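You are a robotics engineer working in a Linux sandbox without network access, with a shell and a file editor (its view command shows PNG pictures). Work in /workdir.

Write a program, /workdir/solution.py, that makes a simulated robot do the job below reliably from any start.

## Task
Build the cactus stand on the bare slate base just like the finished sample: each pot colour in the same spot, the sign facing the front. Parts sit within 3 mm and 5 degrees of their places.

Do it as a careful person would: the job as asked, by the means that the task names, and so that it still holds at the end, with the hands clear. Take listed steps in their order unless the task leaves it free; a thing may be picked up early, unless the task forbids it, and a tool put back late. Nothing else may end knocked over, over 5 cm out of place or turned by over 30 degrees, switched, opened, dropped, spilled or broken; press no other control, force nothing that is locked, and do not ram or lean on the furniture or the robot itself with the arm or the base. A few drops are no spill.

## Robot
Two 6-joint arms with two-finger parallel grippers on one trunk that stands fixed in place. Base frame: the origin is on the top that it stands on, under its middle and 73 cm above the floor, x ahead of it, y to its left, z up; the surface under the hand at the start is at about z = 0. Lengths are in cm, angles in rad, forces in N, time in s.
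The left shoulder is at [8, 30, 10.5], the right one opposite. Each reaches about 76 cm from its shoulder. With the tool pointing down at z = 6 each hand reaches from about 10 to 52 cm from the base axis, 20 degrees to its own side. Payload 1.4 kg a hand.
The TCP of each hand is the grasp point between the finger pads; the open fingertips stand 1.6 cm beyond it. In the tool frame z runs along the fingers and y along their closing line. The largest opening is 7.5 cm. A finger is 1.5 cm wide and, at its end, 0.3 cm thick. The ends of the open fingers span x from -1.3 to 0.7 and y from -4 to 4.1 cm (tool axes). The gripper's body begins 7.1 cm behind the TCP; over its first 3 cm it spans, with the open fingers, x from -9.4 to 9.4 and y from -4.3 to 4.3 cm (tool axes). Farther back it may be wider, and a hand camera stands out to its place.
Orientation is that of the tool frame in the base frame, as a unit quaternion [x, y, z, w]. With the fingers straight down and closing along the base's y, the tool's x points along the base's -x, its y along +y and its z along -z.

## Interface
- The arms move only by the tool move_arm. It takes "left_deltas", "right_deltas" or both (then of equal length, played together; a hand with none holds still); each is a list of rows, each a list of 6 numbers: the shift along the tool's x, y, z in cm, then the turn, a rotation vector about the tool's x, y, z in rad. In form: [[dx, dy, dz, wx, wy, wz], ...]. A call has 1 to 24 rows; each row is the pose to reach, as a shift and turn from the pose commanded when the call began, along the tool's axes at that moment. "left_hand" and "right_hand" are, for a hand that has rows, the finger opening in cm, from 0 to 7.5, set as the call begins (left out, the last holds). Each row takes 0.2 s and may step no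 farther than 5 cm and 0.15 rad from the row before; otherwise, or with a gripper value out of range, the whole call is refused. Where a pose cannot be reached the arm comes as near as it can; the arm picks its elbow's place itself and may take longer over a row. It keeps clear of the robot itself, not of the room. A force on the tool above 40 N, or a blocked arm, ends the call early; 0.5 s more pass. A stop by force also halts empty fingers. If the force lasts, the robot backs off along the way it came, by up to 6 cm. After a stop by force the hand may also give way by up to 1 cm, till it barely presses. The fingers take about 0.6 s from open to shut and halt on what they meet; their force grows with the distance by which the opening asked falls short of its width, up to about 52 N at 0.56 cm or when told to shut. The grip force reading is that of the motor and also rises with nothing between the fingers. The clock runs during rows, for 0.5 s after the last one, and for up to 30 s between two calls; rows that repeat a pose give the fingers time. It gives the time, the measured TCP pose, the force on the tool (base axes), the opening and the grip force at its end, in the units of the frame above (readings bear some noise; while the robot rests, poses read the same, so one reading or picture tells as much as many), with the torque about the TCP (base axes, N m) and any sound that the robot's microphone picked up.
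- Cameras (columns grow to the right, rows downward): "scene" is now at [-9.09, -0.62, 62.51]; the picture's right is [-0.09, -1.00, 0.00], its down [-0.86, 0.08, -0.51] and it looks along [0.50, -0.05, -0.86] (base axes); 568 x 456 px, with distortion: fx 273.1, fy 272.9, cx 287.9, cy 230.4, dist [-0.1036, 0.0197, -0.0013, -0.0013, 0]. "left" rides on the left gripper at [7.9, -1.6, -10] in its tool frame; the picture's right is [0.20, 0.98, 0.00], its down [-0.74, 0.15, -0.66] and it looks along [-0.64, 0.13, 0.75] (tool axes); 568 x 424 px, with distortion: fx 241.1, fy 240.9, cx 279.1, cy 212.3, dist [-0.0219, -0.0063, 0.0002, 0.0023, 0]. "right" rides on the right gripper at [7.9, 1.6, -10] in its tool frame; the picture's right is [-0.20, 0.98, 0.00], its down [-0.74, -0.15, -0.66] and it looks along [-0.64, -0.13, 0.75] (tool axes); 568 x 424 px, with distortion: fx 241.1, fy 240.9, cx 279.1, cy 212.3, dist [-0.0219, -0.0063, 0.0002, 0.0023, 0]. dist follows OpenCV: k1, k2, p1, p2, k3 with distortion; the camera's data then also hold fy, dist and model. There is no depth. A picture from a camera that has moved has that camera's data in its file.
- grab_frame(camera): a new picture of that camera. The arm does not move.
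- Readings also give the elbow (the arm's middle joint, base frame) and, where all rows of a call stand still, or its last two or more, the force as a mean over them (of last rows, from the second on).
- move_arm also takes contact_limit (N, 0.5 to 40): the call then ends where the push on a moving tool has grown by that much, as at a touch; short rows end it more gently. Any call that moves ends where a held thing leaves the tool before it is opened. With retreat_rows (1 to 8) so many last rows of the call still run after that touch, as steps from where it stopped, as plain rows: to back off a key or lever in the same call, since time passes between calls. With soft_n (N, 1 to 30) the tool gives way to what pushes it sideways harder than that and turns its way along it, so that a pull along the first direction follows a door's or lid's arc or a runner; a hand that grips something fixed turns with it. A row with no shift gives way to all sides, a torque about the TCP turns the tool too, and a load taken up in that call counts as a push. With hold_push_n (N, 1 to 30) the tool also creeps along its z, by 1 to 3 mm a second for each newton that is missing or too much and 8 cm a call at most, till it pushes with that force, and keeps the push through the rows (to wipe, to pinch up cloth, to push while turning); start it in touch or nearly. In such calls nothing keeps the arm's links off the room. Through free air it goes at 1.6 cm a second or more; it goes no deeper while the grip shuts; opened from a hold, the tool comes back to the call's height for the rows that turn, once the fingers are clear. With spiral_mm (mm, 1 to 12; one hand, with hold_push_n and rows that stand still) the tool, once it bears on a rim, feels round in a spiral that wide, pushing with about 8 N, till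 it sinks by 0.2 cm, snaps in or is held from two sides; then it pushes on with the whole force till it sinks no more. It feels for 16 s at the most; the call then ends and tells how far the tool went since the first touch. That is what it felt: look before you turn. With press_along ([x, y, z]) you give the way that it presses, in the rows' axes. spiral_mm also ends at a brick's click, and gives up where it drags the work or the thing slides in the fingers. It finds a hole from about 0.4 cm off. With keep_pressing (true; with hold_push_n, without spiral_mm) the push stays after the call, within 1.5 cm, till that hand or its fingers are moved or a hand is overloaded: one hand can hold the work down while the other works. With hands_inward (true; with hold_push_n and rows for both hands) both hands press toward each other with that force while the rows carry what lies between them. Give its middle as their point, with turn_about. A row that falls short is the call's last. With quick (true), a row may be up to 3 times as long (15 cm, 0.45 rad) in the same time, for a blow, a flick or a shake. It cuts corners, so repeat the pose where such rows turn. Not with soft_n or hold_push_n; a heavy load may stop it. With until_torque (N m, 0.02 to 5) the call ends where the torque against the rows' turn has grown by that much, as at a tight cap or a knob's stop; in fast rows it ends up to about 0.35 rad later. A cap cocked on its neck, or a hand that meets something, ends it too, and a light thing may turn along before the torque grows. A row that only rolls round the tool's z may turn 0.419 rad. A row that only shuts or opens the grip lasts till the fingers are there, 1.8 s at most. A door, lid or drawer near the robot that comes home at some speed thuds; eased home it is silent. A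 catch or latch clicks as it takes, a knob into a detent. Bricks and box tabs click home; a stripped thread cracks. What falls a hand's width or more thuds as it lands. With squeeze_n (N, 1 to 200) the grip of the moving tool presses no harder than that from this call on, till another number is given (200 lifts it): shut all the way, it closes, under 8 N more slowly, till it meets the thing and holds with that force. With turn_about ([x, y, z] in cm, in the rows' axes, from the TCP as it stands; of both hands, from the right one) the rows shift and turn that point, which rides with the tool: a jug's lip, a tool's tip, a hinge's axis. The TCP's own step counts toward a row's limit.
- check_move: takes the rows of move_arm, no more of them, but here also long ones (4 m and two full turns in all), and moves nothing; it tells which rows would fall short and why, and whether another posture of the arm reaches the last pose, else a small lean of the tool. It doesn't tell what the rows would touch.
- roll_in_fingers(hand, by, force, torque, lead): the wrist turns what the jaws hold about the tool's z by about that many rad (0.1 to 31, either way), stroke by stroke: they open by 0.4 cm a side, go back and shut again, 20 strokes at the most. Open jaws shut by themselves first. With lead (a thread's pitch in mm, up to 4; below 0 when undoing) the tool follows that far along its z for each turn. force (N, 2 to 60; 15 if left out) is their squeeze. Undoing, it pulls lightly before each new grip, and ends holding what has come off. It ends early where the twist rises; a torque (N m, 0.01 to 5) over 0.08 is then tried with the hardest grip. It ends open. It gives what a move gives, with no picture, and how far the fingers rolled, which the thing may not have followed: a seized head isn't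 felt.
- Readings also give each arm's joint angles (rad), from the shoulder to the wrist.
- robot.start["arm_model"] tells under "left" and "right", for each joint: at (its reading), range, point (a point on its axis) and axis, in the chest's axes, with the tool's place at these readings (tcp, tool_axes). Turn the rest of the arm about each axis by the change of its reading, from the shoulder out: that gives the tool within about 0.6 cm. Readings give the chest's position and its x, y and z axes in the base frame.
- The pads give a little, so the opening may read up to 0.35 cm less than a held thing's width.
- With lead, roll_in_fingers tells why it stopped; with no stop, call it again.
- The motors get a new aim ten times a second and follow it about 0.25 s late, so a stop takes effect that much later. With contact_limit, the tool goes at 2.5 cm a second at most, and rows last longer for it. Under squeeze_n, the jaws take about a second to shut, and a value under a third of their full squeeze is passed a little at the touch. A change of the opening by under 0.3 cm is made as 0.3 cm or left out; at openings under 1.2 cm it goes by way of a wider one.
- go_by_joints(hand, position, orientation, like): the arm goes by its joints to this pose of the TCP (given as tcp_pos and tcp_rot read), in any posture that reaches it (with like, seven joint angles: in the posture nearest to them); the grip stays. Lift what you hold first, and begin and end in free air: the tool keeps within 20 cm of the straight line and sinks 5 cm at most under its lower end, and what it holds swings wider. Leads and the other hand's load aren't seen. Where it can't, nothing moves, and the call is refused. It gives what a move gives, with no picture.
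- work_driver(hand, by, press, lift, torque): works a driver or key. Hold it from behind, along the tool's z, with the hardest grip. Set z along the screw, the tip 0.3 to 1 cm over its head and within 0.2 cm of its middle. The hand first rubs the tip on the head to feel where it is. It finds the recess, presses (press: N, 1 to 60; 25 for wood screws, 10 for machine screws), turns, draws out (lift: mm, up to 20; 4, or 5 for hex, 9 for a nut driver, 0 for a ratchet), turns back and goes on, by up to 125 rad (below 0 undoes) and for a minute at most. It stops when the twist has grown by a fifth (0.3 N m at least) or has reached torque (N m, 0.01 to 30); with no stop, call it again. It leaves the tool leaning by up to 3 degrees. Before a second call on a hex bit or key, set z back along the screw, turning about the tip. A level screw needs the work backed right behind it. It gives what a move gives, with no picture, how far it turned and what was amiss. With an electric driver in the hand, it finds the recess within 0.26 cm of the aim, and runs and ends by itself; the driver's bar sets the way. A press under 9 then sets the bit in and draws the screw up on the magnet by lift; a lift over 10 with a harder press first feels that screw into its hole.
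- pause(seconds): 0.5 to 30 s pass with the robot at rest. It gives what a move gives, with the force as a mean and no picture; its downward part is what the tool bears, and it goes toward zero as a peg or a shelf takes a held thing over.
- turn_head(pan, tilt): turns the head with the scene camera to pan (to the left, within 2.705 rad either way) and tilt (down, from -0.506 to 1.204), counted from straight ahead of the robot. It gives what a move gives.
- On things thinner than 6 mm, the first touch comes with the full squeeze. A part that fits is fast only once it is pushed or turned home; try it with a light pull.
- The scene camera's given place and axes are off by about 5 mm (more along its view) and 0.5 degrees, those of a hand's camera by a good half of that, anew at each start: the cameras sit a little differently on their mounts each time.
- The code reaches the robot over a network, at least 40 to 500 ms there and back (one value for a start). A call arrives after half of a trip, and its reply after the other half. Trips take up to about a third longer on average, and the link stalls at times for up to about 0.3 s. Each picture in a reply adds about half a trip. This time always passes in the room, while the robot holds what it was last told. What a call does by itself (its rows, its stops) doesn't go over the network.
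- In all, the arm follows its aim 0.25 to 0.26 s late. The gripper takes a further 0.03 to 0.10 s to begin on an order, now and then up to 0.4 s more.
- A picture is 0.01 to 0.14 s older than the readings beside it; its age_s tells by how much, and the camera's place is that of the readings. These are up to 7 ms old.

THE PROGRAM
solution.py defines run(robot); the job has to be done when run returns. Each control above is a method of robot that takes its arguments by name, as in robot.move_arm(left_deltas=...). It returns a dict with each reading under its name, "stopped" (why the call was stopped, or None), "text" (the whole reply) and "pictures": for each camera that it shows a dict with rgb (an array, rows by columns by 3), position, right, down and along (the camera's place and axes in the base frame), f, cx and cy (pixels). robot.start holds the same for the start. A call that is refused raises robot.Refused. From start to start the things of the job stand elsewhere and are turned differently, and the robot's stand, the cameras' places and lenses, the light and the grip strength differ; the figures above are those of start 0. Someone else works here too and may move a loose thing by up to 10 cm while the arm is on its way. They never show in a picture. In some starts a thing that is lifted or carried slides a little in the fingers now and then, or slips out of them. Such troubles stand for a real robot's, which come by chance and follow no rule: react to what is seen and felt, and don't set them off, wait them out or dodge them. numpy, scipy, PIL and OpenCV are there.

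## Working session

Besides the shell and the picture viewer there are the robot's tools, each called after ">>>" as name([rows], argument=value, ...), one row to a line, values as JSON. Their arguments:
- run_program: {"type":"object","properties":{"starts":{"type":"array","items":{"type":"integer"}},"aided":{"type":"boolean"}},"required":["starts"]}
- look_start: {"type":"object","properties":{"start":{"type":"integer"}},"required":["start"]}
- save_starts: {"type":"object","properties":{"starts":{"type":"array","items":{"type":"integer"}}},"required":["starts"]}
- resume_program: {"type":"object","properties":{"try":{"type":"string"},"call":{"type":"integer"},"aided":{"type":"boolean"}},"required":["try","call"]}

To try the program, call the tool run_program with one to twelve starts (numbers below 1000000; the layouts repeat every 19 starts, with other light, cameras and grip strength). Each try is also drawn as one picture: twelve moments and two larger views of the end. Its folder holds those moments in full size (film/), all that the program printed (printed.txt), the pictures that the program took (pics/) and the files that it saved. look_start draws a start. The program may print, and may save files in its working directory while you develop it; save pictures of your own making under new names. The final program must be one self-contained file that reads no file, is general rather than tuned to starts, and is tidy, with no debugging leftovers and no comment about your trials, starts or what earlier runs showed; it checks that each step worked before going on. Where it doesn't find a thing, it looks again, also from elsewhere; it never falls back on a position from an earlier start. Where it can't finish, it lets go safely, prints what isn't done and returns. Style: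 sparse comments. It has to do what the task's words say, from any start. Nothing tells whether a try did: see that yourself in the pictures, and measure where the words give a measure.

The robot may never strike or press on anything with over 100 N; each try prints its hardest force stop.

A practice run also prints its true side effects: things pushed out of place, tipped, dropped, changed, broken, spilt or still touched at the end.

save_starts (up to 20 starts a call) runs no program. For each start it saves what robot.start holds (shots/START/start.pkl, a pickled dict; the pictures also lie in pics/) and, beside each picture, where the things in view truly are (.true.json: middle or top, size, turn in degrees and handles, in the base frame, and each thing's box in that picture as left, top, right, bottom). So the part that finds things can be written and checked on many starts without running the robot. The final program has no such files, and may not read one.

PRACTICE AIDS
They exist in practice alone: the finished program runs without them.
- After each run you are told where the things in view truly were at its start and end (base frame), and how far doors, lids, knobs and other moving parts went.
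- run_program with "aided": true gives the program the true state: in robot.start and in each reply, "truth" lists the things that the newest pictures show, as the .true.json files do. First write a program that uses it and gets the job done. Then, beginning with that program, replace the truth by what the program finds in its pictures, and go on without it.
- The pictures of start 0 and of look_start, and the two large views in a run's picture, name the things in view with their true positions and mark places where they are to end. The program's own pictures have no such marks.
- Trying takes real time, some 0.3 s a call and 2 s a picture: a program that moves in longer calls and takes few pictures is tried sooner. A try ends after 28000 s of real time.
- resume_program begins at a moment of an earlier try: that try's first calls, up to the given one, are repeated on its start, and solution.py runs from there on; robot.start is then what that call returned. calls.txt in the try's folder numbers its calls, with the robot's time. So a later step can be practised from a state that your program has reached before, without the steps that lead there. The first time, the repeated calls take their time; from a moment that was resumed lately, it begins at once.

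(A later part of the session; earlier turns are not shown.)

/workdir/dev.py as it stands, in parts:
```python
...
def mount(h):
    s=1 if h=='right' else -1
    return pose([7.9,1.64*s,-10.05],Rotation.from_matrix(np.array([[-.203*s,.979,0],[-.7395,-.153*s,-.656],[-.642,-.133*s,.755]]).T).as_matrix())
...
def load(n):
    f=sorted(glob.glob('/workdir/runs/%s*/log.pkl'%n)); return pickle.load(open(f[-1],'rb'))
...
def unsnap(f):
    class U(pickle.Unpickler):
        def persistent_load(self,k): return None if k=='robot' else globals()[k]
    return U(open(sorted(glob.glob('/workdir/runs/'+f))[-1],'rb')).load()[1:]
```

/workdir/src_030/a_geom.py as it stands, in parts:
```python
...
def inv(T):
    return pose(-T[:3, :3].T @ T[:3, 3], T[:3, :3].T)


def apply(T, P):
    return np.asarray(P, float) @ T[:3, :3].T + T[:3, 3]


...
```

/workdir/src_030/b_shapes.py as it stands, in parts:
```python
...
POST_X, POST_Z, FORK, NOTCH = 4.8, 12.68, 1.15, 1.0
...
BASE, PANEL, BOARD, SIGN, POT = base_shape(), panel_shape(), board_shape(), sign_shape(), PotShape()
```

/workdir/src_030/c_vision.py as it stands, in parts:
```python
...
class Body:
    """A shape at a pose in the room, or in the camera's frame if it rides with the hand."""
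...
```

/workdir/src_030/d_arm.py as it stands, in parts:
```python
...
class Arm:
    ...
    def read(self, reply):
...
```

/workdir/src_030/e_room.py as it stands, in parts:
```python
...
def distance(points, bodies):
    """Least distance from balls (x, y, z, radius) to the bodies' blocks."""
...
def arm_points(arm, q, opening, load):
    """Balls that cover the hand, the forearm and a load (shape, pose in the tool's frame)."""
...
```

```bash
cd /workdir && cat src/c_vision.py src/c_visionz.py; cat dev.py; cat p1.py; cat ed.py
```

```text
# ---------------------------------------------------------------- fitting shapes to pictures

LIGHT, WARMTH, GREENNESS, REDNESS = (0.3, 0.4, 0.3), (1, 0, -1), (-0.5, 1, -0.5), (1, -1, 0)


class View:
    def __init__(self, pic):
        self.rgb = np.ascontiguousarray(pic["rgb"][..., :3]).astype(np.float32)
        self.h, self.w = self.rgb.shape[:2]
        self.f = np.array([pic["f"], pic.get("fy", pic["f"])], float)
        self.c = np.array([pic["cx"], pic["cy"]], float)
        self.dist = np.array(pic.get("dist", np.zeros(5)), float)
        self.told = pose(pic["position"], frame(pic["right"], pic["down"], pic["along"]))
        self.T = self.told.copy()

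    def pixels(self, Q):
        """Pixels of points in the camera's frame; far off the picture if they are behind it."""
        z = np.maximum(Q[..., 2], 1e-3)
        x, y = Q[..., 0] / z, Q[..., 1] / z
        k1, k2, p1, p2, k3 = self.dist
        r = np.minimum(x * x + y * y, 3.0)
        g = 1 + r * (k1 + r * (k2 + r * k3))
        u = x * g + 2 * p1 * x * y + p2 * (r + 2 * x * x)
        v = y * g + 2 * p2 * x * y + p1 * (r + 2 * y * y)
        uv = np.stack([u, v], -1) * self.f + self.c
        return np.where((Q[..., 2:] > 0.5) & (r[..., None] < 3.0), uv, -1e4)

    def project(self, P):
        return self.pixels(apply(inv(self.T), P))

    def rays(self, uv):
        K = np.array([[self.f[0], 0, self.c[0]], [0, self.f[1], self.c[1]], [0, 0, 1]])
        n = cv2.undistortPoints(np.asarray(uv, float).reshape(-1, 1, 2), K, self.dist)[:, 0]
        return unit(np.c_[n, np.ones(len(n))]) @ self.T[:3, :3].T

    def on_level(self, uv, z):
        d = self.rays(uv)
        return self.T[:3, 3] + d * ((z - self.T[2, 3]) / d[:, 2])[:, None]

    def inside(self, uv, edge=3):
        return (uv[..., 0] > edge) & (uv[..., 0] < self.w - 1 - edge) & \
               (uv[..., 1] > edge) & (uv[..., 1] < self.h - 1 - edge)

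    def sample(self, uv, image=None):
        image = self.rgb if image is None else image
        m = np.asarray(uv, np.float32).reshape(-1, 2)
        n = len(m)
        m = np.pad(m, ((0, -n % 512 or 512), (0, 0))).reshape(-1, 512, 2)
        out = cv2.remap(image, m, None, cv2.INTER_LINEAR, borderMode=cv2.BORDER_REPLICATE)
        return out.reshape((-1,) + image.shape[2:])[:n].reshape(np.shape(uv)[:-1] + image.shape[2:])


class Body:
    """A shape at a pose in the room, or in the camera's frame if it rides with the hand."""

    def __init__(self, shape, T, info=None, rides=False, name=""):
        self.shape, self.T, self.info, self.rides, self.name = shape, T, info, rides, name
        self.seen = self.shown = self.missed = 0
        self.tint = None

    def in_camera(self, view):
        return self.T if self.rides else inv(view.T) @ self.T

    def in_room(self, view):
        return view.T @ self.T if self.rides else self.T


def hidden(view, Q, bodies, own=None, margin=0.1):
    """Which of the points Q (camera's frame) lie behind one of the bodies."""
    out = np.zeros(len(Q), bool)
    for b in bodies:
        if not len(b.shape.planes) or not len(Q):
            continue
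        M = inv(b.in_camera(view))
        grow = -0.02 if b is own else margin + b.shape.halo
        d = apply(M, Q) - M[:3, 3]
        length = np.linalg.norm(d, axis=1)
        to = b.shape.centre - M[:3, 3]
        near = np.linalg.norm(np.cross(d, to), axis=1) < (b.shape.radius + 2 * abs(grow)) * length
        idx = np.flatnonzero(near & ~out)
        if not len(idx):
            continue
        N, off = b.shape.planes[..., :3], b.shape.planes[..., 3]
        start = N @ M[:3, 3] + off - grow
        slope = np.einsum("spk,nk->nsp", N, d[idx])
        slope = np.where(np.abs(slope) < 1e-9, 1e-9, slope)
        t = -start / slope
        enter = np.where(slope < 0, t, 0).max(2)
        leave = np.where(slope > 0, t, 9).min(2)
        stop = 1 - (0.03 if b is own else 2.5 * grow) / length[idx]
        out[idx] = ((enter < leave) & (enter < stop[:, None])).any(1)
    return out


def outline(view, body, bodies, margin=0.1):
    """The body's edge points that the view shows: places, tangents, outward ways and kinds."""
    C = body.in_camera(view)
    eye = inv(C)[:3, 3]
    P, D, N1, N2, kind, ids = body.shape.points(eye)
    look = unit(eye - P)
    f1, f2 = (N1 * look).sum(1), (N2 * look).sum(1)
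    front, both = np.maximum(f1, f2) > 0.04, np.minimum(f1, f2) > 0.03
    keep = np.select([kind == SOLID, kind == LIMB], [front, front & (np.minimum(f1, f2) < -0.02)], f1 > 0.15)
    first = ((f1 >= f2) | ((kind != SOLID) & (kind != LIMB)))[:, None]
    face, out = np.where(first, N1, N2), np.where(first, N2, N1)
    out = unit(out - (out * face).sum(1)[:, None] * face)
    kind = np.where((kind == SOLID) & both, CREASE, np.where(kind == RIM, SOLID, kind))
    depth = np.linalg.norm(eye - P, axis=1)
    Q = apply(C, P)
    uv = view.pixels(Q)
    along = (view.pixels(Q + 0.01 * D @ C[:3, :3].T) - uv) / 0.01
    keep &= view.inside(uv) & (np.linalg.norm(along, axis=1) > 0.25 * view.f[0] / depth)
    idx = np.flatnonzero(keep)
    idx = idx[~hidden(view, Q[idx], bodies, body, margin)]
    P, Q, uv, along = P[idx], Q[idx], uv[idx], along[idx]
    size = np.linalg.norm(along, axis=1) * body.shape.step
    t = unit(along)
    n = np.c_[t[:, 1], -t[:, 0]]
    away = view.pixels(Q + 0.01 * out[idx] @ C[:3, :3].T) - uv
    n *= np.where((away * n).sum(1) < 0, -1, 1)[:, None]
    return dict(P=P, uv=uv, t=t, n=n, kind=kind[idx], size=size, ids=ids[idx])


def own_colour(view, body, e):
    """The body's colour as this camera shows it, as a unit vector."""
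    m = unit(body.shape.colour)
    k = e["kind"] <= DARK
    c = view.sample(e["uv"][k] - 2.5 * e["n"][k])
    c = unit(c[c.sum(1) > 90])
    for width in (0.13, 0.08, 0.06):
        near = c[np.linalg.norm(c - m, axis=1) < width]
        if len(near) >= 8:
            m = unit(np.median(near, 0))
    return m


def edge_strength(view, body, e, reach):
    """How much each place across each edge point looks like that edge."""
    s = np.arange(-reach - 3, reach + 3.01, 0.5)
    uv = e["uv"][:, None] + s[None, :, None] * e["n"][:, None]
    side = e["t"][:, None] * np.clip(e["size"] / 3, 0.5, 1.5)[:, None, None]
    I = (view.sample(uv) + view.sample(uv + side) + view.sample(uv - side)) / 3
    G = ndimage.gaussian_filter1d(I, 1.6, axis=1, order=1) * 2
    I = ndimage.gaussian_filter1d(I, 1.6, axis=1)
    m = own_colour(view, body, e)
    off = I - (I @ m)[..., None] * m
    angle = np.linalg.norm(off, axis=2) / (np.linalg.norm(I, axis=2) + 15)
    inner, outer = np.roll(angle, 4, 1), np.roll(angle, -4, 1)
    mine = 1 / (1 + (inner / 0.09) ** 4)
    rise = (G * unit(np.roll(off, -5, 1) - np.roll(off, 5, 1))).sum(2)
    bright = G @ m
    shade = 0.5 * np.abs(bright) * mine / (1 + (outer / 0.12) ** 4)
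    kind, middle = e["kind"][:, None], len(s) // 2
    e["blank"] = (e["kind"] <= CREASE) & (np.maximum(inner, outer)[:, middle] < 0.08) | (e["kind"] == FAINT)
    S = np.select(
        [kind == SOLID, kind == CREASE, kind == DARK, kind == WARM],
        [np.maximum(2.5 * rise * mine * np.clip((outer - inner) / 0.04, 0, 1), 0.6 * shade),
         shade,
         -bright * mine,
         1.5 * (G @ np.array([0.7, 0.0, -0.7]))],
        np.linalg.norm(G, axis=2))
    S = np.where(view.inside(uv, 1), np.maximum(S, 0), 0)
    return s[6:-6], S[:, 6:-6]


def edge_offsets(s, S, width):
    peak = (S[:, 1:-1] >= S[:, :-2]) & (S[:, 1:-1] > S[:, 2:])
    score = np.where(peak, np.minimum(S[:, 1:-1], 25 + 0.2 * S[:, 1:-1]), 0) * np.exp(-0.5 * (s[1:-1] / width) ** 2)
    k = score.argmax(1) + 1
    i = np.arange(len(S))
    a, b, c = S[i, k - 1], S[i, k], S[i, k + 1]
    frac = 0.5 * (a - c) / np.minimum(a - 2 * b + c, -1e-6)
    return s[k] + 0.5 * np.clip(frac, -0.5, 0.5), np.where(score.max(1) > 0, b, 0)


def edge_slopes(view, body, e):
    """Pixels that each edge point moves outward per nudge of the body and of the camera."""
    C = body.in_camera(view)
    Q = apply(C, e["P"])
    g = np.stack([((view.pixels(Q + 0.001 * a) - e["uv"]) * e["n"]).sum(1) for a in np.eye(3)], 1) / 0.001
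    gb = g @ C[:3, :3]
    return np.c_[gb, np.cross(e["P"], gb)], -np.c_[g, np.cross(Q, g)]


def fit(view, bodies, others=(), cam_info=None, reaches=(8, 5, 3, 2, 2), origin=None):
    """Moves the camera (if cam_info is given) and the bodies that have an info onto the picture's edges."""
    everything = list(bodies) + list(others)
    free = [b for b in bodies if b.info is not None]
    n = 6 * len(free) + 6
    means = [view.T.copy()] + [b.T.copy() for b in free]
    if origin is not None:
        means[int(cam_info is None)] = origin
    prior = np.zeros((n, n))
    for k, info in enumerate([np.eye(6) * 1e12 if cam_info is None else cam_info] + [b.info for b in free]):
        prior[6 * k:6 * k + 6, 6 * k:6 * k + 6] = info
    H = prior
    for reach in reaches:
        rows, offs, weights, owners = [], [], [], []
        for b in bodies:
            e = outline(view, b, everything, 0.06 + 0.02 * reach)
            b.shown, b.seen, b.edges = len(e["P"]), 0, e
            if not b.shown:
                continue
            d, strength = edge_offsets(*edge_strength(view, b, e, reach), 0.6 * reach + 0.3)
            Jb, Jc = edge_slopes(view, b, e)
            J = np.zeros((len(d), n))
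            if not b.rides:
                J[:, :6] = Jc
            if b in free:
                k = 6 + 6 * free.index(b)
                J[:, k:k + 6] = Jb
            w = np.where(strength > 2.5, strength ** 2 / (strength ** 2 + 64), 0) * np.minimum(e["size"] / 3, 1.5)
            e["d"], e["w"] = d, w * np.where(np.isin(e["kind"], (CREASE, FAINT)), 0.5, 1)
            rows.append(J), offs.append(d), weights.append(e["w"]), owners.append(b)
        if not rows:
            break
        J, d, w = np.vstack(rows), np.concatenate(offs), np.concatenate(weights)
        back = np.concatenate([gap(T, M) for T, M in zip([view.T] + [b.T for b in free], means)])
        x = np.zeros(n)
        for scale in np.array([1, 0.7, 0.5, 0.35, 0.3, 0.25, 0.25]) * reach:
            W = w / (1 + ((d - J @ x) / scale) ** 2) ** 2 / (0.3 * reach) ** 2
            H = prior + J.T @ (J * W[:, None])
            x = np.linalg.solve(H, J.T @ (W * d) + prior @ back)
        view.T = nudge(view.T, x[:6])
        for k, b in enumerate(free):
            b.T = nudge(b.T, x[6 * k + 6:6 * k + 12])
        for b, Jb in zip(owners, rows):
            e = b.edges
            e["d"] = e["d"] - Jb @ x
            e["good"] = (np.abs(e["d"]) < 0.9) & (e["w"] > 0)
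            b.seen = int(e["good"].sum())
            b.shown = len(Jb) - int(0.6 * (e["blank"] & ~e["good"]).sum())
    cov = np.linalg.inv(H)
    view.cov = cov[:6, :6]
    for k, b in enumerate(free):
        b.cov = cov[6 * k + 6:6 * k + 12, 6 * k + 6:6 * k + 12]


def seek(view, bodies, others, info, move_camera, reach=24, rounds=2):
    """Coarse search for the camera's pose, or the first body's, within what info allows."""
    rng = np.random.default_rng(0)
    everything = list(bodies) + list(others)
    start = (view.T if move_camera else bodies[0].T).copy()
    for _ in range(rounds):
        Js, Ss = [], []
        for b in bodies:
            e = outline(view, b, everything, 0.25)
            if len(e["P"]):
                s, S = edge_strength(view, b, e, reach)
                Js.append(edge_slopes(view, b, e)[1 if move_camera else 0])
                Ss.append(S / (S + 10) * np.minimum(e["size"] / 3, 1.5)[:, None])
        if not Js:
            return
        J, S = np.vstack(Js), np.vstack(Ss)
        pick = rng.permutation(len(J))[:300]
        J, S = J[pick], S[pick]
        back = gap(view.T if move_camera else bodies[0].T, start)
        mean, cov = np.zeros(6), np.linalg.inv(info)
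        for blur in np.geomspace(reach / 5, 0.8, 7):
            B = np.pad(ndimage.gaussian_filter1d(S, 2 * blur, axis=1) * (1 + blur / 1.5), ((0, 0), (1, 1)))
            X = rng.multivariate_normal(mean, cov, 1200, method="cholesky")
            k = np.clip(np.round((X @ J.T + reach) * 2).astype(int) + 1, 0, B.shape[1] - 1)
            score = B[np.arange(len(J)), k].sum(1) - 0.5 * np.einsum("ni,ij,nj->n", X - back, info, X - back)
            best = X[np.argsort(-score)[:30]]
            mean = best[:10].mean(0)
            cov = 1.5 * np.cov(best.T) + 0.05 * cov
        if move_camera:
            view.T = nudge(view.T, mean)
        else:
            bodies[0].T = nudge(bodies[0].T, mean)
        reach = max(8, reach // 2)


def planted(view, pot):
    """How much greener a pot's middle is than its soil."""
    def redness(P):
        return np.median(np.log(view.sample(view.project(apply(pot.in_room(view), P))) + 12) @ REDNESS)

    eye = inv(pot.in_camera(view))[:3, 3]
    near = np.arctan2(eye[1], eye[0]) + np.linspace(-1.2, 1.2, 7)
    soil = np.c_[0.72 * np.cos(near), 0.72 * np.sin(near), np.full(7, POT_TOP - 0.1)]
    return redness(soil) - redness(circle(0, 0, 2.3, 0.15, 6))


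def match(view, bodies, others):
    """The share of the fitted bodies' edges that the picture shows; less for a pot with no plant in it."""
    first = bodies[0]
    score = sum(b.seen for b in bodies) / max(sum(b.shown for b in bodies), 30)
    if first.shape is POT and not hidden(view, apply(first.in_camera(view), [2.3 * EZ]), others)[0]:
        score -= 0.3 - np.clip(planted(view, first), 0, 0.3)
    return score


def search(view, bodies, others, info, move_camera, enough=0.8, tries=6, reach=24):
    """Fits the camera or the first body, from more and more starting points; gives the best match."""
    rng = np.random.default_rng(1)
    holder = view if move_camera else bodies[0]
    start, found = holder.T.copy(), []
    if not move_camera:
        holder.info = info
    for k in range(tries + 1):
        holder.T = nudge(start, rng.multivariate_normal(np.zeros(6), np.linalg.inv(info)) * (k > 1))
        if k:
            seek(view, bodies, others, info, move_camera, reach, 2 + (reach > 30))
        fit(view, bodies, others, info if move_camera else None, origin=start)
        score, moved = match(view, bodies, others), gap(start, holder.T)
        found.append((score - 0.005 * moved @ info @ moved, score, holder.T))
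        if found[-1][0] >= enough:
            break
    _, score, holder.T = max(found, key=lambda f: f[0])
    if holder.T is not found[-1][2]:
        fit(view, bodies, others, info if move_camera else None, (2, 2), start)
    if not move_camera:
        holder.info = None
    return score


# ---------------------------------------------------------------- finding things on the table

def probes(hue, contrast, points, *ways, signed=True):
    """Pairs of places, the first of which has that much more of a hue than the second."""
    return [(hue, contrast, signed, np.array(p, float), np.add(p, way)) for p in points for way in ways]


def border(hue, contrast, x, y, z, width, signed=True):
    out = []
    for s in (1, -1):
< truncated lines 330-338 >
... (-3, -1.5, 0, 1.5, 3)], 1.1 * EX)
    slots = [(x, s * SLOT_Y, BASE_TOP) for x in (-2.3, -0.4, 1.6, 3.5) for s in (1, -1) if s not in panels]
    out += probes(LIGHT, -0.3, slots, 0.9 * EY, -0.9 * EY)
    out += [p for p in border(WARMTH, 0.25, 6.3, 7.5, BASE_TOP, 0.9, False) if not levels or p[3][0] < -3]
    for k, s in itertools.product(levels, (1, -1)):
        x, z = STEP_X[k] + SLOT_X, STEP_Z[k] + BASE_TOP + BOARD_TOP
        out += probes(GREENNESS, 0.15, [(x + u, s * 6.4, z) for u in (-1, 1)], s * EY)
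        out += probes(GREENNESS, 0.15, [(x - 1, s * y, z) for y in (0.5, 4.4)], -2.2 * EX)
        out += probes(GREENNESS, 0.1, [(x + 1, s * 4.4, z)], EX)
    return out


def board_pattern():
    pockets = probes(GREENNESS, -0.12, [(0, y, BOARD_TOP) for y in (POCKET_Y, -POCKET_Y)], 1.6 * EY, -1.6 * EY)
    return pockets + border(GREENNESS, 0.15, 1.5, 6.8, BOARD_TOP, 0.45)


def rack_pattern():
    out = border(REDNESS, 0.2, 4.6, 4.6, RACK_TOP, 0.6)
    for (x, z), s in itertools.product(zip(STEP_X[:2], STEP_Z), (1, -1)):
        out += 2 * probes(LIGHT, 0.2, [(x, s * RACK_Y, RACK_TOP + z + 0.4)], -2 * s * EY)
    return out


def holder_pattern():
    out = probes(REDNESS, 0.25, [(-0.9, y, 0.85) for y in np.linspace(-7, 7, 8)], -1.4 * EX)
    out += probes(REDNESS, 0.1, [(-0.9, y, 0.85) for y in np.linspace(-4, 4, 6)], (0.7, 0, 1.1))
    for s in (1, -1):
        out += probes(REDNESS, 0.25, [(x, s * 7.3, 0.85) for x in (-0.6, 0, 0.6)], s * EY)
        out += probes(REDNESS, 0.25, [(0, s * y, 3.0) for y in (3, 6)], 1.2 * EX)
    return out + probes(LIGHT, -0.2, [(-0.2, 0, 1.7)], 3.7 * EY, -3.7 * EY)


class Chart:
    """A picture laid flat on level planes, so that a pattern can be tried at every place at once."""
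    CELL, EDGE = 0.25, 44

    def __init__(self, view, x=(3, 66), y=(-50, 40)):
        self.view, self.log = view, np.log(cv2.GaussianBlur(view.rgb, (0, 0), 0.5) + 12)
        axes = [np.arange(low / self.CELL - self.EDGE, high / self.CELL + self.EDGE) * self.CELL for low, high in (x, y)]
        self.grid, self.levels = np.stack(np.meshgrid(*axes, [0.0], indexing="ij"), -1)[:, :, 0], {}

    def level(self, z, hue=None):
        if (z, hue) not in self.levels:
            if hue is None:
                uv = self.view.project(self.grid + z * EZ)
                self.levels[z, hue] = self.view.sample(uv, self.log) * self.view.inside(uv, 0)[..., None]
            else:
                self.levels[z, hue] = self.level(z) @ np.float32(hue)
        return self.levels[z, hue]

    def at(self, p, hue=None):
        i, j = np.round(p[:2] / self.CELL).astype(int) + self.EDGE
        level = self.level(round(p[2], 1), hue)
        return level[i:i + len(level) - 2 * self.EDGE, j:j + level.shape[1] - 2 * self.EDGE]

    def peaks(self, score, yaw, apart, least):
        score = cv2.GaussianBlur(score, (0, 0), 0.7)
        top = np.argwhere((score == ndimage.maximum_filter(score, int(2 * apart / self.CELL))) & (score > least))
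        found = [(score[i, j], flat_pose(*self.grid[i + self.EDGE, j + self.EDGE, :2], yaw[i, j])) for i, j in top]
        return sorted(found, key=lambda f: -f[0])

    def find(self, pattern, span, least):
        """Likely poses of a pattern that is turned by up to span degrees, with their scores, the best first."""
        yaws, scores = np.arange(-span, span + 1, 3) * DEG, []
        for yaw in yaws:
            R, score = rot(EZ * yaw), 0
            for hue, contrast, signed, p, q in pattern:
                d = (self.at(R @ p, hue) - self.at(R @ q, hue)) * np.float32(1 / contrast)
                score = score + np.tanh(d if signed else np.abs(d))
            scores.append(score / len(pattern))
        return self.peaks(np.max(scores, 0), yaws[np.argmax(scores, 0)], 1.5, least)

    def find_pots(self, least):
        """Discs with a green middle that stand out from the bare table or mat all round."""
        def differ(a, b):
            hues = np.float32([LIGHT, WARMTH, GREENNESS]).T * np.float32([0.6, 0.7, 2])
            return np.sort(np.linalg.norm((a - b) @ hues, axis=-1), 0)

        rim, near, far = (np.array([self.at(p) for p in circle(0, 0, z, r, 12)])
                          for z, r in ((1.8, 0.75), (1.5, 1.8), (1.5, 2.8)))
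        plant = (self.at(2.2 * EZ) + self.at(2.6 * EZ)) / 2
        green = np.tanh(np.sort((plant - rim) @ np.float32(GREENNESS), 0)[3] / 0.1)
        edged = np.tanh(differ(rim, near)[2] / 0.25)
        tinted = np.tanh(np.abs(near @ np.float32(WARMTH)).mean(0) / 0.3)
        busy = np.tanh(differ(near, far)[:8].mean(0) / 0.1)
        score = (green + edged + 1.2 * tinted - 0.8 * busy) / 3
        return self.peaks(score, np.zeros_like(score), 1.6, least)


def pot_tint(view, pot):
    """The colour of a pot's near wall, as numbers that lie close together for pots of one colour."""
    eye = inv(pot.in_camera(view))[:3, 3]
    P = [(r * np.cos(a), r * np.sin(a), z) for a in np.arctan2(eye[1], eye[0]) + np.linspace(-0.7, 0.7, 7)
         for r, z in ((0.8, 0.8), (0.83, 1.0), (1.0, 1.5), (1.0, 1.65))]
    colour = np.log(view.sample(view.project(apply(pot.in_room(view), P))) + 12)
    return np.median(colour @ np.array([LIGHT, WARMTH, REDNESS]).T, 0) * [0.5, 0.7, 1]
import pickle,glob,sys,os,time
for f in sorted(glob.glob('/workdir/src/[a-z]_*.py')): exec(compile(open(f).read(),f,'exec'))
np.set_printoptions(precision=3,suppress=True,linewidth=200)
def draw(view,bodies,others=(),sc=3,box=None,rot180=True,dots=True,gamma=0.8):
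    im=cv2.resize((255*(view.rgb/255)**gamma).astype(np.uint8),None,fx=sc,fy=sc,interpolation=cv2.INTER_CUBIC)
    allb=list(bodies)+list(others); pts=[]
    for b in bodies:
        e=outline(view,b,allb)
        if not len(e['P']): continue
        d,st=edge_offsets(*edge_strength(view,b,e,2),1.5); pts.append(e['uv'])
        for uv,dd,s in zip(e['uv'],d,st):
            c=(0,255,0) if (abs(dd)<0.9 and s>2.5) else (255,0,0)
            if dots: cv2.circle(im,tuple(np.round(((uv+.5)*sc-.5)*8).astype(int)),8,c,-1,cv2.LINE_AA,3)
    if box=='auto' and pts:
        p=np.vstack(pts); lo=np.maximum(p.min(0)-12,0); hi=p.max(0)+12; im=im[int(lo[1]*sc):int(hi[1]*sc),int(lo[0]*sc):int(hi[0]*sc)]
    if rot180: im=im[::-1,::-1]
    if box is not None and box!='auto': im=im[int(box[1]*sc):int(box[3]*sc),int(box[0]*sc):int(box[2]*sc)]
    return np.ascontiguousarray(im)
def save(ims,cols=2,f='/workdir/tmp/a.png'):
    ims=list(ims); H=max(i.shape[0] for i in ims);W=max(i.shape[1] for i in ims)
    ims=[np.pad(i,((0,H-i.shape[0]),(0,W-i.shape[1]),(0,0))) for i in ims]
    while len(ims)%cols: ims.append(ims[0]*0)
    cv2.imwrite(f,np.vstack([np.hstack(ims[i:i+cols]) for i in range(0,len(ims),cols)])[...,::-1].astype(np.uint8))
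def rectify(v,T,w,h,s,ex=(0,-1,0),ey=(-1,0,0)):
    u,vv=np.meshgrid((np.arange(int(w*s))+.5)/s-w/2,(np.arange(int(h*s))+.5)/s-h/2)
    P=apply(T,u[...,None]*np.array(ex)+vv[...,None]*np.array(ey)); m=v.project(P).astype(np.float32)
    return np.clip(cv2.remap(v.rgb,m,None,cv2.INTER_CUBIC),0,255).astype(np.uint8)
from scipy.optimize import least_squares
def refit(build,par,obs,names=None,iters=3,reach=3,fixed=(),prior=None,verbose=True):
    """build(par,item)->shape ; obs: list of dict(view,body,others,key(pose group),dof mask,item)"""
    keys=[k for k in par if k not in fixed]
    groups=list(dict.fromkeys(o['key'] for o in obs)); mask={o['key']:np.array(o.get('dof',[1]*6),bool) for o in obs}
    for it in range(iters):
        data=[]
        for o in obs:
            b=o['body']; b.shape=build(par,o.get('item')); v=o['view']
            e=outline(v,b,[b]+list(o.get('others',())))
            if not len(e['P']): continue
            d,st=edge_offsets(*edge_strength(v,b,e,reach),0.6*reach+.3); ok=st>3
            w=(st**2/(st**2+64)*np.minimum(e['size']/3,1.5)*np.where(e['kind']==CREASE,.5,1))**.5
            data.append((o,e['ids'][ok],(e['uv']+d[:,None]*e['n'])[ok],e['n'][ok],w[ok],b.in_camera(v)))
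        def res(x):
            p=dict(par); p.update(zip(keys,x)); cache={}; out=[]
            for o,ids,tg,n,w,C in data:
                k=o.get('item')
                if k not in cache:
                    sh=build(p,k,False); cache[k]=np.array([l[0] for l in sh.lines]),np.array([l[1] for l in sh.lines])
                A,B=cache[k]; i=ids[:,0].astype(int); P=A[i]+ids[:,1:]*(B[i]-A[i])
                g=len(keys)+6*groups.index(o['key'])
                out.append(((o['view'].pixels(apply(nudge(C,x[g:g+6]*mask[o['key']]),P))-tg)*n).sum(1)*w)
            out.append((x[:len(keys)]-[par[k] for k in keys])*3); out.append(x[len(keys):]*0.1)
            return np.concatenate(out)
        x0=np.r_[[par[k] for k in keys],np.zeros(6*len(groups))]
        r=least_squares(res,x0,loss='cauchy',f_scale=0.5,max_nfev=12)
        par.update(zip(keys,r.x)); done=set()
        for o in obs:
            g=len(keys)+6*groups.index(o['key'])
            if id(o['body']) not in done: o['body'].T=nudge(o['body'].T,r.x[g:g+6]*mask[o['key']]); done.add(id(o['body']))
            o['body'].shape=build(par,o.get('item'))
    sd=np.sqrt(np.diag(np.linalg.inv(r.jac.T@r.jac)))*0.5
    if verbose: print('n',len(r.fun),'mad',np.median(np.abs(r.fun)).round(3),' '.join(f'{k}={par[k]:.3f}({s:.3f})' for k,s in zip(keys,sd)))
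    return par
def tcp_of(r,h): return pose(r[h+'_tcp_pos'],Rotation.from_quat(r[h+'_tcp_rot']).as_matrix())
def mount(h):
    s=1 if h=='right' else -1
    return pose([7.9,1.64*s,-10.05],Rotation.from_matrix(np.array([[-.203*s,.979,0],[-.7395,-.153*s,-.656],[-.642,-.133*s,.755]]).T).as_matrix())
def view_of(rec):
    v=View.__new__(View); v.rgb=rec['rgb'].astype(np.float32); v.h,v.w=v.rgb.shape[:2]; v.f,v.c,v.dist,v.told,T=rec['cam']; v.T=T.copy(); return v
def load(n):
    f=sorted(glob.glob('/workdir/runs/%s*/log.pkl'%n)); return pickle.load(open(f[-1],'rb'))
def up(rec,s=1):
    im=rec['rgb'][::-1,::-1] if rec['arm'] else rec['rgb']
    return cv2.resize(np.ascontiguousarray(im),None,fx=s,fy=s,interpolation=cv2.INTER_AREA if s<1 else cv2.INTER_CUBIC)
def shape_of(n):
    for k,s in (('base',BASE),('panel',PANEL),('board',BOARD),('sign',SIGN)):
        if n.startswith(k): return s
    return POT
def scene_of(rec):
    v=view_of(rec); G=Body(gripper_shape(1 if rec['arm']=='right' else -1,round(rec['width'],2)),inv(rec['mount']),rides=True)
    bs=[Body(shape_of(n),T.copy(),rides=r,name=n) for n,T,r,_,_ in rec['bodies']]
    if rec.get('load') and not any(b.rides for b in bs): bs.append(Body(shape_of(rec['load'][0]),rec['load'][1].copy(),rides=True,name=rec['load'][0]))
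    return v,bs,G
def show(L,idx,sc=2,cols=2,box='auto',dots=True):
    ims=[]
    for i in idx:
        v,bs,G=scene_of(L[i]); im=draw(v,bs,[G],sc=sc,box=box,dots=dots); cv2.putText(im,str(i),(5,20),0,.7,(255,255,0),2); ims.append(im)
    save(ims,cols)
def show(L,idx,sc=2,cols=2,box='auto',dots=True):
    ims=[]
    for i in idx:
        v,bs,G=scene_of(L[i]); im=draw(v,bs,[G],sc=sc,box=box,dots=dots); cv2.putText(im,str(i),(5,20),0,.7,(255,255,0),2); ims.append(im)
    H=max(i.shape[0] for i in ims); rows=[np.hstack([np.pad(m,((0,H-m.shape[0]),(0,4),(0,0))) for m in ims[k:k+cols]]) for k in range(0,len(ims),cols)]
    W=max(r.shape[1] for r in rows); im=np.vstack([np.pad(r,((0,0),(0,W-r.shape[1]),(0,0))) for r in rows]); s=min(1,1700/W,1400/im.shape[0])
    cv2.imwrite('/workdir/tmp/a.png',cv2.resize(im,None,fx=s,fy=s,interpolation=cv2.INTER_AREA)[...,::-1])
def unsnap(f):
    class U(pickle.Unpickler):
        def persistent_load(self,k): return None if k=='robot' else globals()[k]
    return U(open(sorted(glob.glob('/workdir/runs/'+f))[-1],'rb')).load()[1:]
exec(open('/workdir/dev.py').read())
import json
class R:
    def __init__(s,k):
        s.start=pickle.load(open(f'/workdir/shots/{k}/start.pkl','rb')); s.truth=json.load(open(f'/workdir/shots/{k}/pics/000_scene.true.json'))['things']
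def world(k):
    B=Job(R(k)); ps=[]
    for t in B.robot.truth:
        if 'yaw' not in t: continue
        x,y,z=t['centre']; n=t['name']; T=flat_pose(x,y,(t['yaw']+90)*DEG)
        if 'bare slate' in n: B.add('base',BASE,T)
        elif 'side panel' in n: ps.append(T); B.add('panel',PANEL,shifted(T,1.35*EZ))
        elif 'shelf board' in n: B.add('board',BOARD,T)
        elif 'shop sign' in n: B.add('sign',SIGN,shifted(T,.3*EZ)); B.add('holder',HOLDER,T)
        elif 'potted' in n: B.add('pot',POT,T).tint=n
        elif 'sample' in n.lower() and t['size'][2]>10: B.add('sample',SAMPLE,T)
    T=pose((ps[0][:3,3]+ps[1][:3,3])/2); B.add('rack',RACK,T); B.furniture.append(Body(POSTER, nudge(T, [7.7, 13.8, 0, 0, 0.48, 0])))
    for A in B.arms: A.motor=B.rest(A); A.width=7.5
    return B
def test(B,p,P,seat):
    s=' %s %.1f/%d/%.1f'%(P.arm.name[0],P.cost,round(np.arctan2(P.grasp[:2,2]@-P.grasp[:2,0]/np.linalg.norm(P.grasp[:2,0]),-P.grasp[2,2])/DEG),P.opening); arm,g,at=P.arm,P.grasp,P.start
    try:
        op=P.opening; p.T=at; q1=B.stand_off(arm,at@g,7,op); q2=B.stand_off(arm,at@g,2.5,op); bodies=B.obstacles()+[B.other(arm).as_body()]
        if route(arm,B.rest(arm),q1,bodies,7.5,None,1.8) is None: s+=' R1'
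        if route(arm,q1,q2,bodies,op,None,.5) is None: s+=' R2'
        bodies.remove(p); K=KINDS[p.shape]
        q3=arm.solve(shifted(at@g,K.lift*EZ))[0]; q4=arm.solve(seat@flat_pose(0,0,P.turn,K.rims[0]+1.5)@g)[0]
        if route(arm,q3,q4,bodies,K.width,(p.shape,inv(g)),1.5) is None: s+=' R3'
    except Trouble: s+=' NOROOM'
    return s
if __name__=='__main__':
  for k in map(int,sys.argv[1:]):
    B=world(k); t=time.time(); out=[]
    B.workplace=Delaunay(np.vstack([apply(b.T,b.shape.corners)[:,:2] for b in B.things.values()]))
    for place in PLACES:
        parts={'panel':lambda:[max(B.loose(PANEL),key=lambda b:b.T[1,3])],'board':lambda:B.candidates(place),'pot':lambda:B.loose(POT)[:1],'sign':lambda:B.loose(SIGN)}[place[0]]()
        if not parts: continue
        ok=[(B.plan(p,p.T,B.seat(place),7 if p.shape in (POT,BOARD) else 99),p) for p in parts]; ok=[o for o in ok if o[0]]
        if ok:
            P,p=ok[0]; s=place[0][:2]+str(p.T[:2,3].round())+test(B,p,P,B.seat(place))
            if P.cost>3 or 'R' in s: out.append(s)
        else:
            p=parts[0]; out.append(place[0][:2]+' relay '+str(p.T[:2,3].round()))
            B.take=lambda part,P: setattr(B,'P',P)
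            B.lower=lambda arm,T: out.append(test(B,p,B.P,T@flat_pose(0,0,-B.P.turn))+str(T[:2,3]))
            try: B.relay(p,place)
            except Trouble as e: out.append(str(e))
        p.T=B.seat(place); B.built[place]=p
    print(k,round(time.time()-t),'|'.join(out),flush=True)
def sub(f,a,b):
    f='/workdir/src/'+f+'.py'; s=open(f).read(); assert s.count(a)==1,(f,s.count(a),a); open(f,'w').write(s.replace(a,b))
def cut(f,a,z,b):
    "replace from the start of a up to (not including) z"
    f='/workdir/src/'+f+'.py'; s=open(f).read(); assert s.count(a)==1,(f,s.count(a),a); i=s.index(a); j=s.index(z,i+1) if z else len(s); open(f,'w').write(s[:i]+b+s[j:])
```

```bash
cd /workdir && sed -n 60,135p runs/030_start104/log.txt | cut -c1-220; ls runs/030_start104
```

```text
54 settle l k=7. e=[-0.06,0.03,0.07,0.26,-0.28,-0.04]
55 aligned l e=[0.09,-0.08,1.,-0.6,0.11,0.03] f=[-2.,2.5,1.1]
56 tap l e=[0.07,-0.05,0.88,-0.42,0.2,0.04] f=[-2.8,3.6,2.6]
57 tap l e=[-0.,0.1,0.13,0.55,0.71,0.18] f=[-1.1,1.5,4.7]
58 load l score=0.75 loose=0.1 d=[-0.,-0.03,-0.,-0.07,-0.02,0.05] n=105. w=0.34
59 stand l score=0.99 d=[0.03,0.04,-0.07,0.06,-0.01,0.18] sd=[0.03,0.02,0.02] lean=[]
60 aside r score=0.71 s2=0.82 d=[0.03,0.,-0.19,0.01,-0.58,0.01] sd=[0.03,0.02,0.04] n=194.
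61 press l e=[0.03,0.03,-0.08,0.61,-0.2,-0.05] f=[0.8,-3.2,8.5]
62 stand l score=0.92 d=[0.04,-0.18,0.12,-0.53,-0.18,-0.16] sd=[0.05,0.04,0.04] lean=[0.21]
63 placed panel 1 l ok=1. score=0.84 d=[0.02,0.01,-0.07,-0.05,0.28,-0.14] n=181.
64 snapshot 148 panel_-1 
65 plan ('panel', -1) panel 2 r cost=0.57 lean=20. turn=0.
66 part panel 2 r score=0.53 d=[1.06,0.89,0.08,0.93,0.08,4.09] n=164.
67 STOP r text=stopped in row 2 (right hand): the force on the tool passed its limit at 40 N (the readings are from after the stop); the commanded pose is now the measured one[] lag=[-0.03,-0.03,0.11,-0.01,-0.04,-0.08]
68 TROUBLE the right arm stopped: stopped in row 2 (right hand): the force on the tool passed its limit at 40 N (the readings are from after the stop); the commanded pose is now the measured one 
69 snapshot 155 trouble 
70 survey  things=[('rack', 44.2, 7.2, -1), ('panel 2', 45.3, 5.6, 3), ('holder', 41.2, -7.0, -1), ('sign', 41.2, -7.0, -1), ('base', 29.5, -7.5, 8), ('sample', 49.3, -32.3, 19), ('pot 6', 19.3, -31.4, 0), ('pot 7', 19.8
71 plan ('panel', -1) panel 2 l cost=1.46 lean=34. turn=0.
72 part panel 2 l score=0.77 d=[0.16,-0.57,0.08,-1.,0.07,-3.2] n=166.
73 part panel 2 l score=0.7 d=[0.07,-0.02,-0.02,-0.22,0.07,0.46] n=256.
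74 settle l k=1. e=[0.08,0.03,0.44,0.29,-0.85,0.34]
75 part panel 2 l score=0.62 d=[-0.07,-0.04,-0.02,-0.,-0.03,-0.01] n=192.
76 settle l k=0. e=[0.1,-0.02,0.13,0.29,-0.88,0.33]
77 grip l w=0.34 e=[0.15,-0.,0.12,0.29,-0.88,0.33] f=[-2.,0.4,-0.7]
78 load l score=0.5 loose=0.1 d=[0.,-0.02,-0.,-0.05,-0.,0.13] n=72. w=0.34
79 load l score=0.51 loose=0.1 d=[0.,-0.03,-0.,-0.1,-0.01,0.18] n=80. w=0.34
80 stand l score=0.88 d=[-0.01,0.07,0.19,-0.01,0.01,0.13] sd=[0.03,0.03,0.01] lean=[0.13]
81 aside r score=0.88 s2=0.76 d=[-0.68,-0.,-0.1,-0.02,-0.18,-0.02] sd=[0.03,0.02,0.03] n=226.
82 snapshot 182 hover 
83 load l score=0.78 loose=0.1 d=[0.,-0.02,-0.,-0.12,-0.02,-0.07] n=114. w=0.34
84 stand l score=0.88 d=[0.,0.02,-0.11,-0.01,-0.04,-0.02] sd=[0.03,0.04,0.02] lean=[0.15]
85 aside r score=0.88 s2=0.74 d=[-0.05,-0.,-0.04,-0.01,-0.42,-0.03] sd=[0.03,0.02,0.03] n=216.
86 settle l k=0. e=[-0.17,-0.2,-0.01,-0.12,-0.34,-0.04]
87 settle l k=8. e=[0.17,-0.05,0.2,0.54,-1.63,-0.4]
88 load l score=0.89 loose=0.1 d=[0.,-0.03,-0.,-0.1,-0.05,-0.01] n=126. w=0.34
89 stand l score=0.88 d=[-0.,-0.02,-0.05,0.02,0.15,-0.01] sd=[0.03,0.03,0.01] lean=[0.11]
90 aside r score=0.86 s2=0.7 d=[-0.01,-0.,-0.06,-0.01,0.61,-0.04] sd=[0.03,0.02,0.04] n=219.
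91 settle l k=0. e=[0.19,-0.05,0.21,0.54,-2.04,-0.46]
92 settle l k=5. e=[0.01,-0.05,0.04,0.45,-0.72,-0.49]
93 load l score=0.86 loose=0.1 d=[0.,-0.03,-0.,-0.06,-0.03,-0.01] n=124. w=0.34
94 stand l score=0.86 d=[-0.01,0.02,0.04,0.18,0.05,-0.05] sd=[0.03,0.04,0.02] lean=[0.]
95 aside r score=0.87 s2=0.72 d=[-0.,-0.,0.02,-0.01,-0.2,-0.03] sd=[0.03,0.02,0.04] n=217.
96 settle l k=0. e=[-0.01,-0.04,0.04,0.6,-0.45,-0.56]
97 settle l k=8. e=[-0.08,-0.02,0.12,0.8,-0.73,0.72]
98 aligned l e=[0.1,-0.02,0.95,-1.08,0.65,-0.72] f=[2.7,-6.7,3.8]
99 tap l e=[0.03,0.05,0.76,-0.91,0.94,-0.69] f=[-1.9,1.1,4.3]
100 tap l e=[-0.,0.1,0.63,-0.75,1.03,-0.7] f=[0.4,-1.7,3.1]
101 tap l e=[-0.08,0.1,-0.06,-0.37,1.44,-0.59] f=[-3.8,3.2,6.3]
102 load l score=0.85 loose=0.1 d=[0.01,-0.04,0.,-0.08,-0.02,0.11] n=106. w=0.34
103 stand l score=0.88 d=[0.1,0.11,-0.24,0.07,0.14,0.29] sd=[0.03,0.03,0.01] lean=[0.06]
104 aside r score=0.85 s2=0.67 d=[-0.06,-0.,-0.03,0.01,0.75,-0.02] sd=[0.03,0.02,0.04] n=207.
105 press l e=[-0.06,0.,0.07,-0.12,1.3,-0.26] f=[-2.4,5.7,3.6]
106 stand l score=0.87 d=[-0.12,-0.22,0.21,-0.43,-0.48,-0.47] sd=[0.04,0.04,0.02] lean=[0.2,0.22]
107 placed panel 2 l ok=1. score=0.87 d=[-0.01,-0.01,-0.04,-0.14,0.95,-0.02] n=136.
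108 snapshot 226 board_0 
109 plan ('board', 0) board 4 l cost=0.15 lean=14. turn=0.
110 part board 4 l score=0.89 d=[-0.2,0.12,0.16,0.84,-0.11,0.56] n=251.
111 part board 4 l score=0.9 d=[-0.06,-0.06,0.06,-0.26,-0.06,-0.58] n=249.
112 settle l k=2. e=[-0.02,-0.23,0.2,-0.29,-0.31,-0.16]
113 part board 4 l score=0.88 d=[0.23,-0.1,-0.16,-0.72,0.22,0.19] n=260.
114 settle l k=4. e=[0.22,-0.23,-0.03,-0.83,-0.8,0.23]
115 grip l w=2.89 e=[0.23,-0.23,-0.02,-0.83,-0.8,0.22] f=[-0.5,-1.,0.6]
116 load l score=0.89 loose=5. d=[-0.02,0.07,0.02,0.45,-0.33,0.2] n=190. w=2.89
117 load l score=0.92 loose=5. d=[-0.,0.,-0.,-0.2,-0.51,0.15] n=199. w=2.89
118 stand l score=0.78 d=[-0.16,0.08,-0.03,0.6,0.48,0.14] sd=[0.04,0.04,0.02] lean=[2.54,0.01]
119 snapshot 248 hover 
120 load l score=0.94 loose=5. d=[-0.,0.01,0.01,0.45,-0.48,0.19] n=200. w=2.89
121 stand l score=0.71 d=[-0.39,-0.09,-0.14,-0.05,0.3,-0.27] sd=[0.04,0.03,0.02] lean=[2.74,0.72]
122 settle l k=0. e=[-0.55,-0.5,-1.23,-0.28,0.46,-0.75]
123 settle l k=8. e=[-0.48,-0.06,-1.35,0.32,-2.38,-0.28]
124 load l score=0.94 loose=5. d=[-0.,0.01,0.,0.68,-0.61,0.18] n=200. w=2.89
125 stand l score=0.64 d=[0.14,0.08,0.06,-0.1,-0.09,0.03] sd=[0.04,0.04,0.02] lean=[2.95,0.89]
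126 settle l k=0. e=[-0.34,-0.03,-1.29,-0.46,-2.34,-0.31]
127 settle l k=8. e=[-0.33,-0.06,-1.34,-0.16,-3.68,-0.09]
128 load l score=0.97 loose=5. d=[-0.01,0.01,0.01,0.35,-0.79,0.13] n=200. w=2.89
129 stand l score=0.66 d=[0.06,0.01,0.01,0.03,0.04,0.04] sd=[0.04,0.04,0.02] lean=[3.32,1.12]
calls.txt
film
film.png
log.pkl
log.txt
pics
printed.txt
snap_081_panel_1.pkl
snap_107_hover.pkl
snap_148_panel_-1.pkl
snap_155_trouble.pkl
snap_182_hover.pkl
snap_226_board_0.pkl
snap_248_hover.pkl
snap_502_trouble.pkl
snap_540_hover.pkl
snap_576_trouble.pkl
snap_579_trouble.pkl
snap_582_trouble.pkl
snap_585_trouble.pkl
snap_588_trouble.pkl
snap_591_trouble.pkl
snap_594_trouble.pkl
solution.py
steps.pkl
```

```bash
cd /workdir && cat > t17.py <<'EOF'
exec(open('/workdir/dev.py').read())
L=load('030_start104')
job,ex=unsnap('030_start104/snap_248_hover.pkl')
arm=job.left
for i in (118,121,125,129,133):
    r=L[i]
    if 'bodies' not in r: continue
    bs={n:T for n,T,_,_,_ in r['bodies']}
    arm.errors=r['errors']; T=r['tool']
    print(i,'tcp',T[:3,3],'x',T[:3,0],'z',T[:3,2],'q',r['q'],'f',r['force'],'tq',r['torque'])
    balls=arm_points(arm,r['q'],r['width'],None)
    for n in bs:
        if n.startswith('panel'):
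            b=Body(PANEL,bs[n]); d=np.array([distance(balls[k:k+1],[b]) for k in range(len(balls))]); k=d.argmin()
            print('  ',n,'min',d[k].round(2),'tool pt',apply(inv(T),balls[k,:3]),balls[k,3],'post top in tool',apply(inv(T)@b.T,[(4.1,0,POST_Z),(5.5,0,POST_Z),(2.47,0,7.65),(-.73,0,5.25)]).round(1).tolist())
print(arm.mount[:3,3])
EOF
python t17.py
```

```text
118 tcp [26.432 -6.858  7.835] x [-0.151  0.96  -0.234] z [ 0.026 -0.233 -0.972] q [ 1.046  0.57   1.257  1.107  1.445 -0.352] f [-4.5  6.9 -1.7] tq [-0.03 -0.01 -0.05]
   panel 1 min 3.46 tool pt [ 0.7  4.2 -6.9] 0.2 post top in tool [[2.4, 7.5, -7.3], [2.4, 8.9, -7.3], [3.8, 5.9, -2.4], [4.6, 2.7, -0.1]]
   panel 2 min 3.79 tool pt [-7.4  4.2 -6.9] 0.2 post top in tool [[-8.3, 7.4, -4.7], [-8.3, 8.8, -4.7], [-7.1, 5.8, 0.2], [-6.5, 2.6, 2.6]]
121 tcp [26.139 -7.158  7.67 ] x [-0.147  0.96  -0.236] z [ 0.024 -0.235 -0.972] q [ 1.055  0.574  1.258  1.101  1.444 -0.348] f [-2.4  6.2  5.6] tq [0.18 0.   0.03]
   panel 1 min 3.53 tool pt [ 0.7  4.2 -7.6] 0.2 post top in tool [[2.5, 7.5, -7.3], [2.5, 8.9, -7.3], [4.0, 5.9, -2.5], [4.7, 2.7, -0.2]]
   panel 2 min 3.77 tool pt [-7.4  4.2 -6.9] 0.2 post top in tool [[-8.3, 7.4, -4.7], [-8.3, 8.8, -4.7], [-7.0, 5.8, 0.2], [-6.4, 2.6, 2.5]]
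125 tcp [26.302 -7.548  7.75 ] x [-0.151  0.957 -0.246] z [-0.024 -0.253 -0.967] q [ 1.036  0.603  1.21   1.13   1.389 -0.363] f [-5.3  7.3  6.1] tq [ 0.   -0.26  0.12]
   panel 1 min 3.39 tool pt [ 0.7  4.2 -7.6] 0.2 post top in tool [[2.9, 7.2, -7.8], [2.8, 8.6, -7.8], [4.4, 5.8, -2.9], [5.1, 2.7, -0.5]]
   panel 2 min 3.29 tool pt [-7.4  4.2 -6.9] 0.2 post top in tool [[-7.9, 7.2, -5.0], [-7.9, 8.6, -5.1], [-6.6, 5.8, -0.1], [-5.9, 2.7, 2.3]]
129 tcp [26.364 -7.489  7.782] x [-0.153  0.956 -0.251] z [-0.047 -0.261 -0.964] q [ 1.025  0.607  1.203  1.139  1.362 -0.373] f [-3.6  6.7  5.3] tq [ 0.13 -0.26  0.13]
   panel 1 min 3.17 tool pt [ 0.7  4.2 -7.6] 0.2 post top in tool [[2.7, 7.0, -7.9], [2.7, 8.4, -8.0], [4.3, 5.8, -3.0], [5.1, 2.7, -0.5]]
   panel 2 min 3.13 tool pt [-7.4  4.2 -6.9] 0.2 post top in tool [[-8.0, 7.0, -5.1], [-8.1, 8.4, -5.2], [-6.6, 5.8, -0.2], [-5.9, 2.7, 2.3]]
133 tcp [26.235 -7.318  7.718] x [-0.138  0.952 -0.274] z [ 0.037 -0.272 -0.962] q [ 1.052  0.54   1.312  1.042  1.437 -0.354] f [ 3.2 -3.5  6.6] tq [ 0.25 -0.01 -0.11]
[ 7.439 -1.778 -9.48 ]
```

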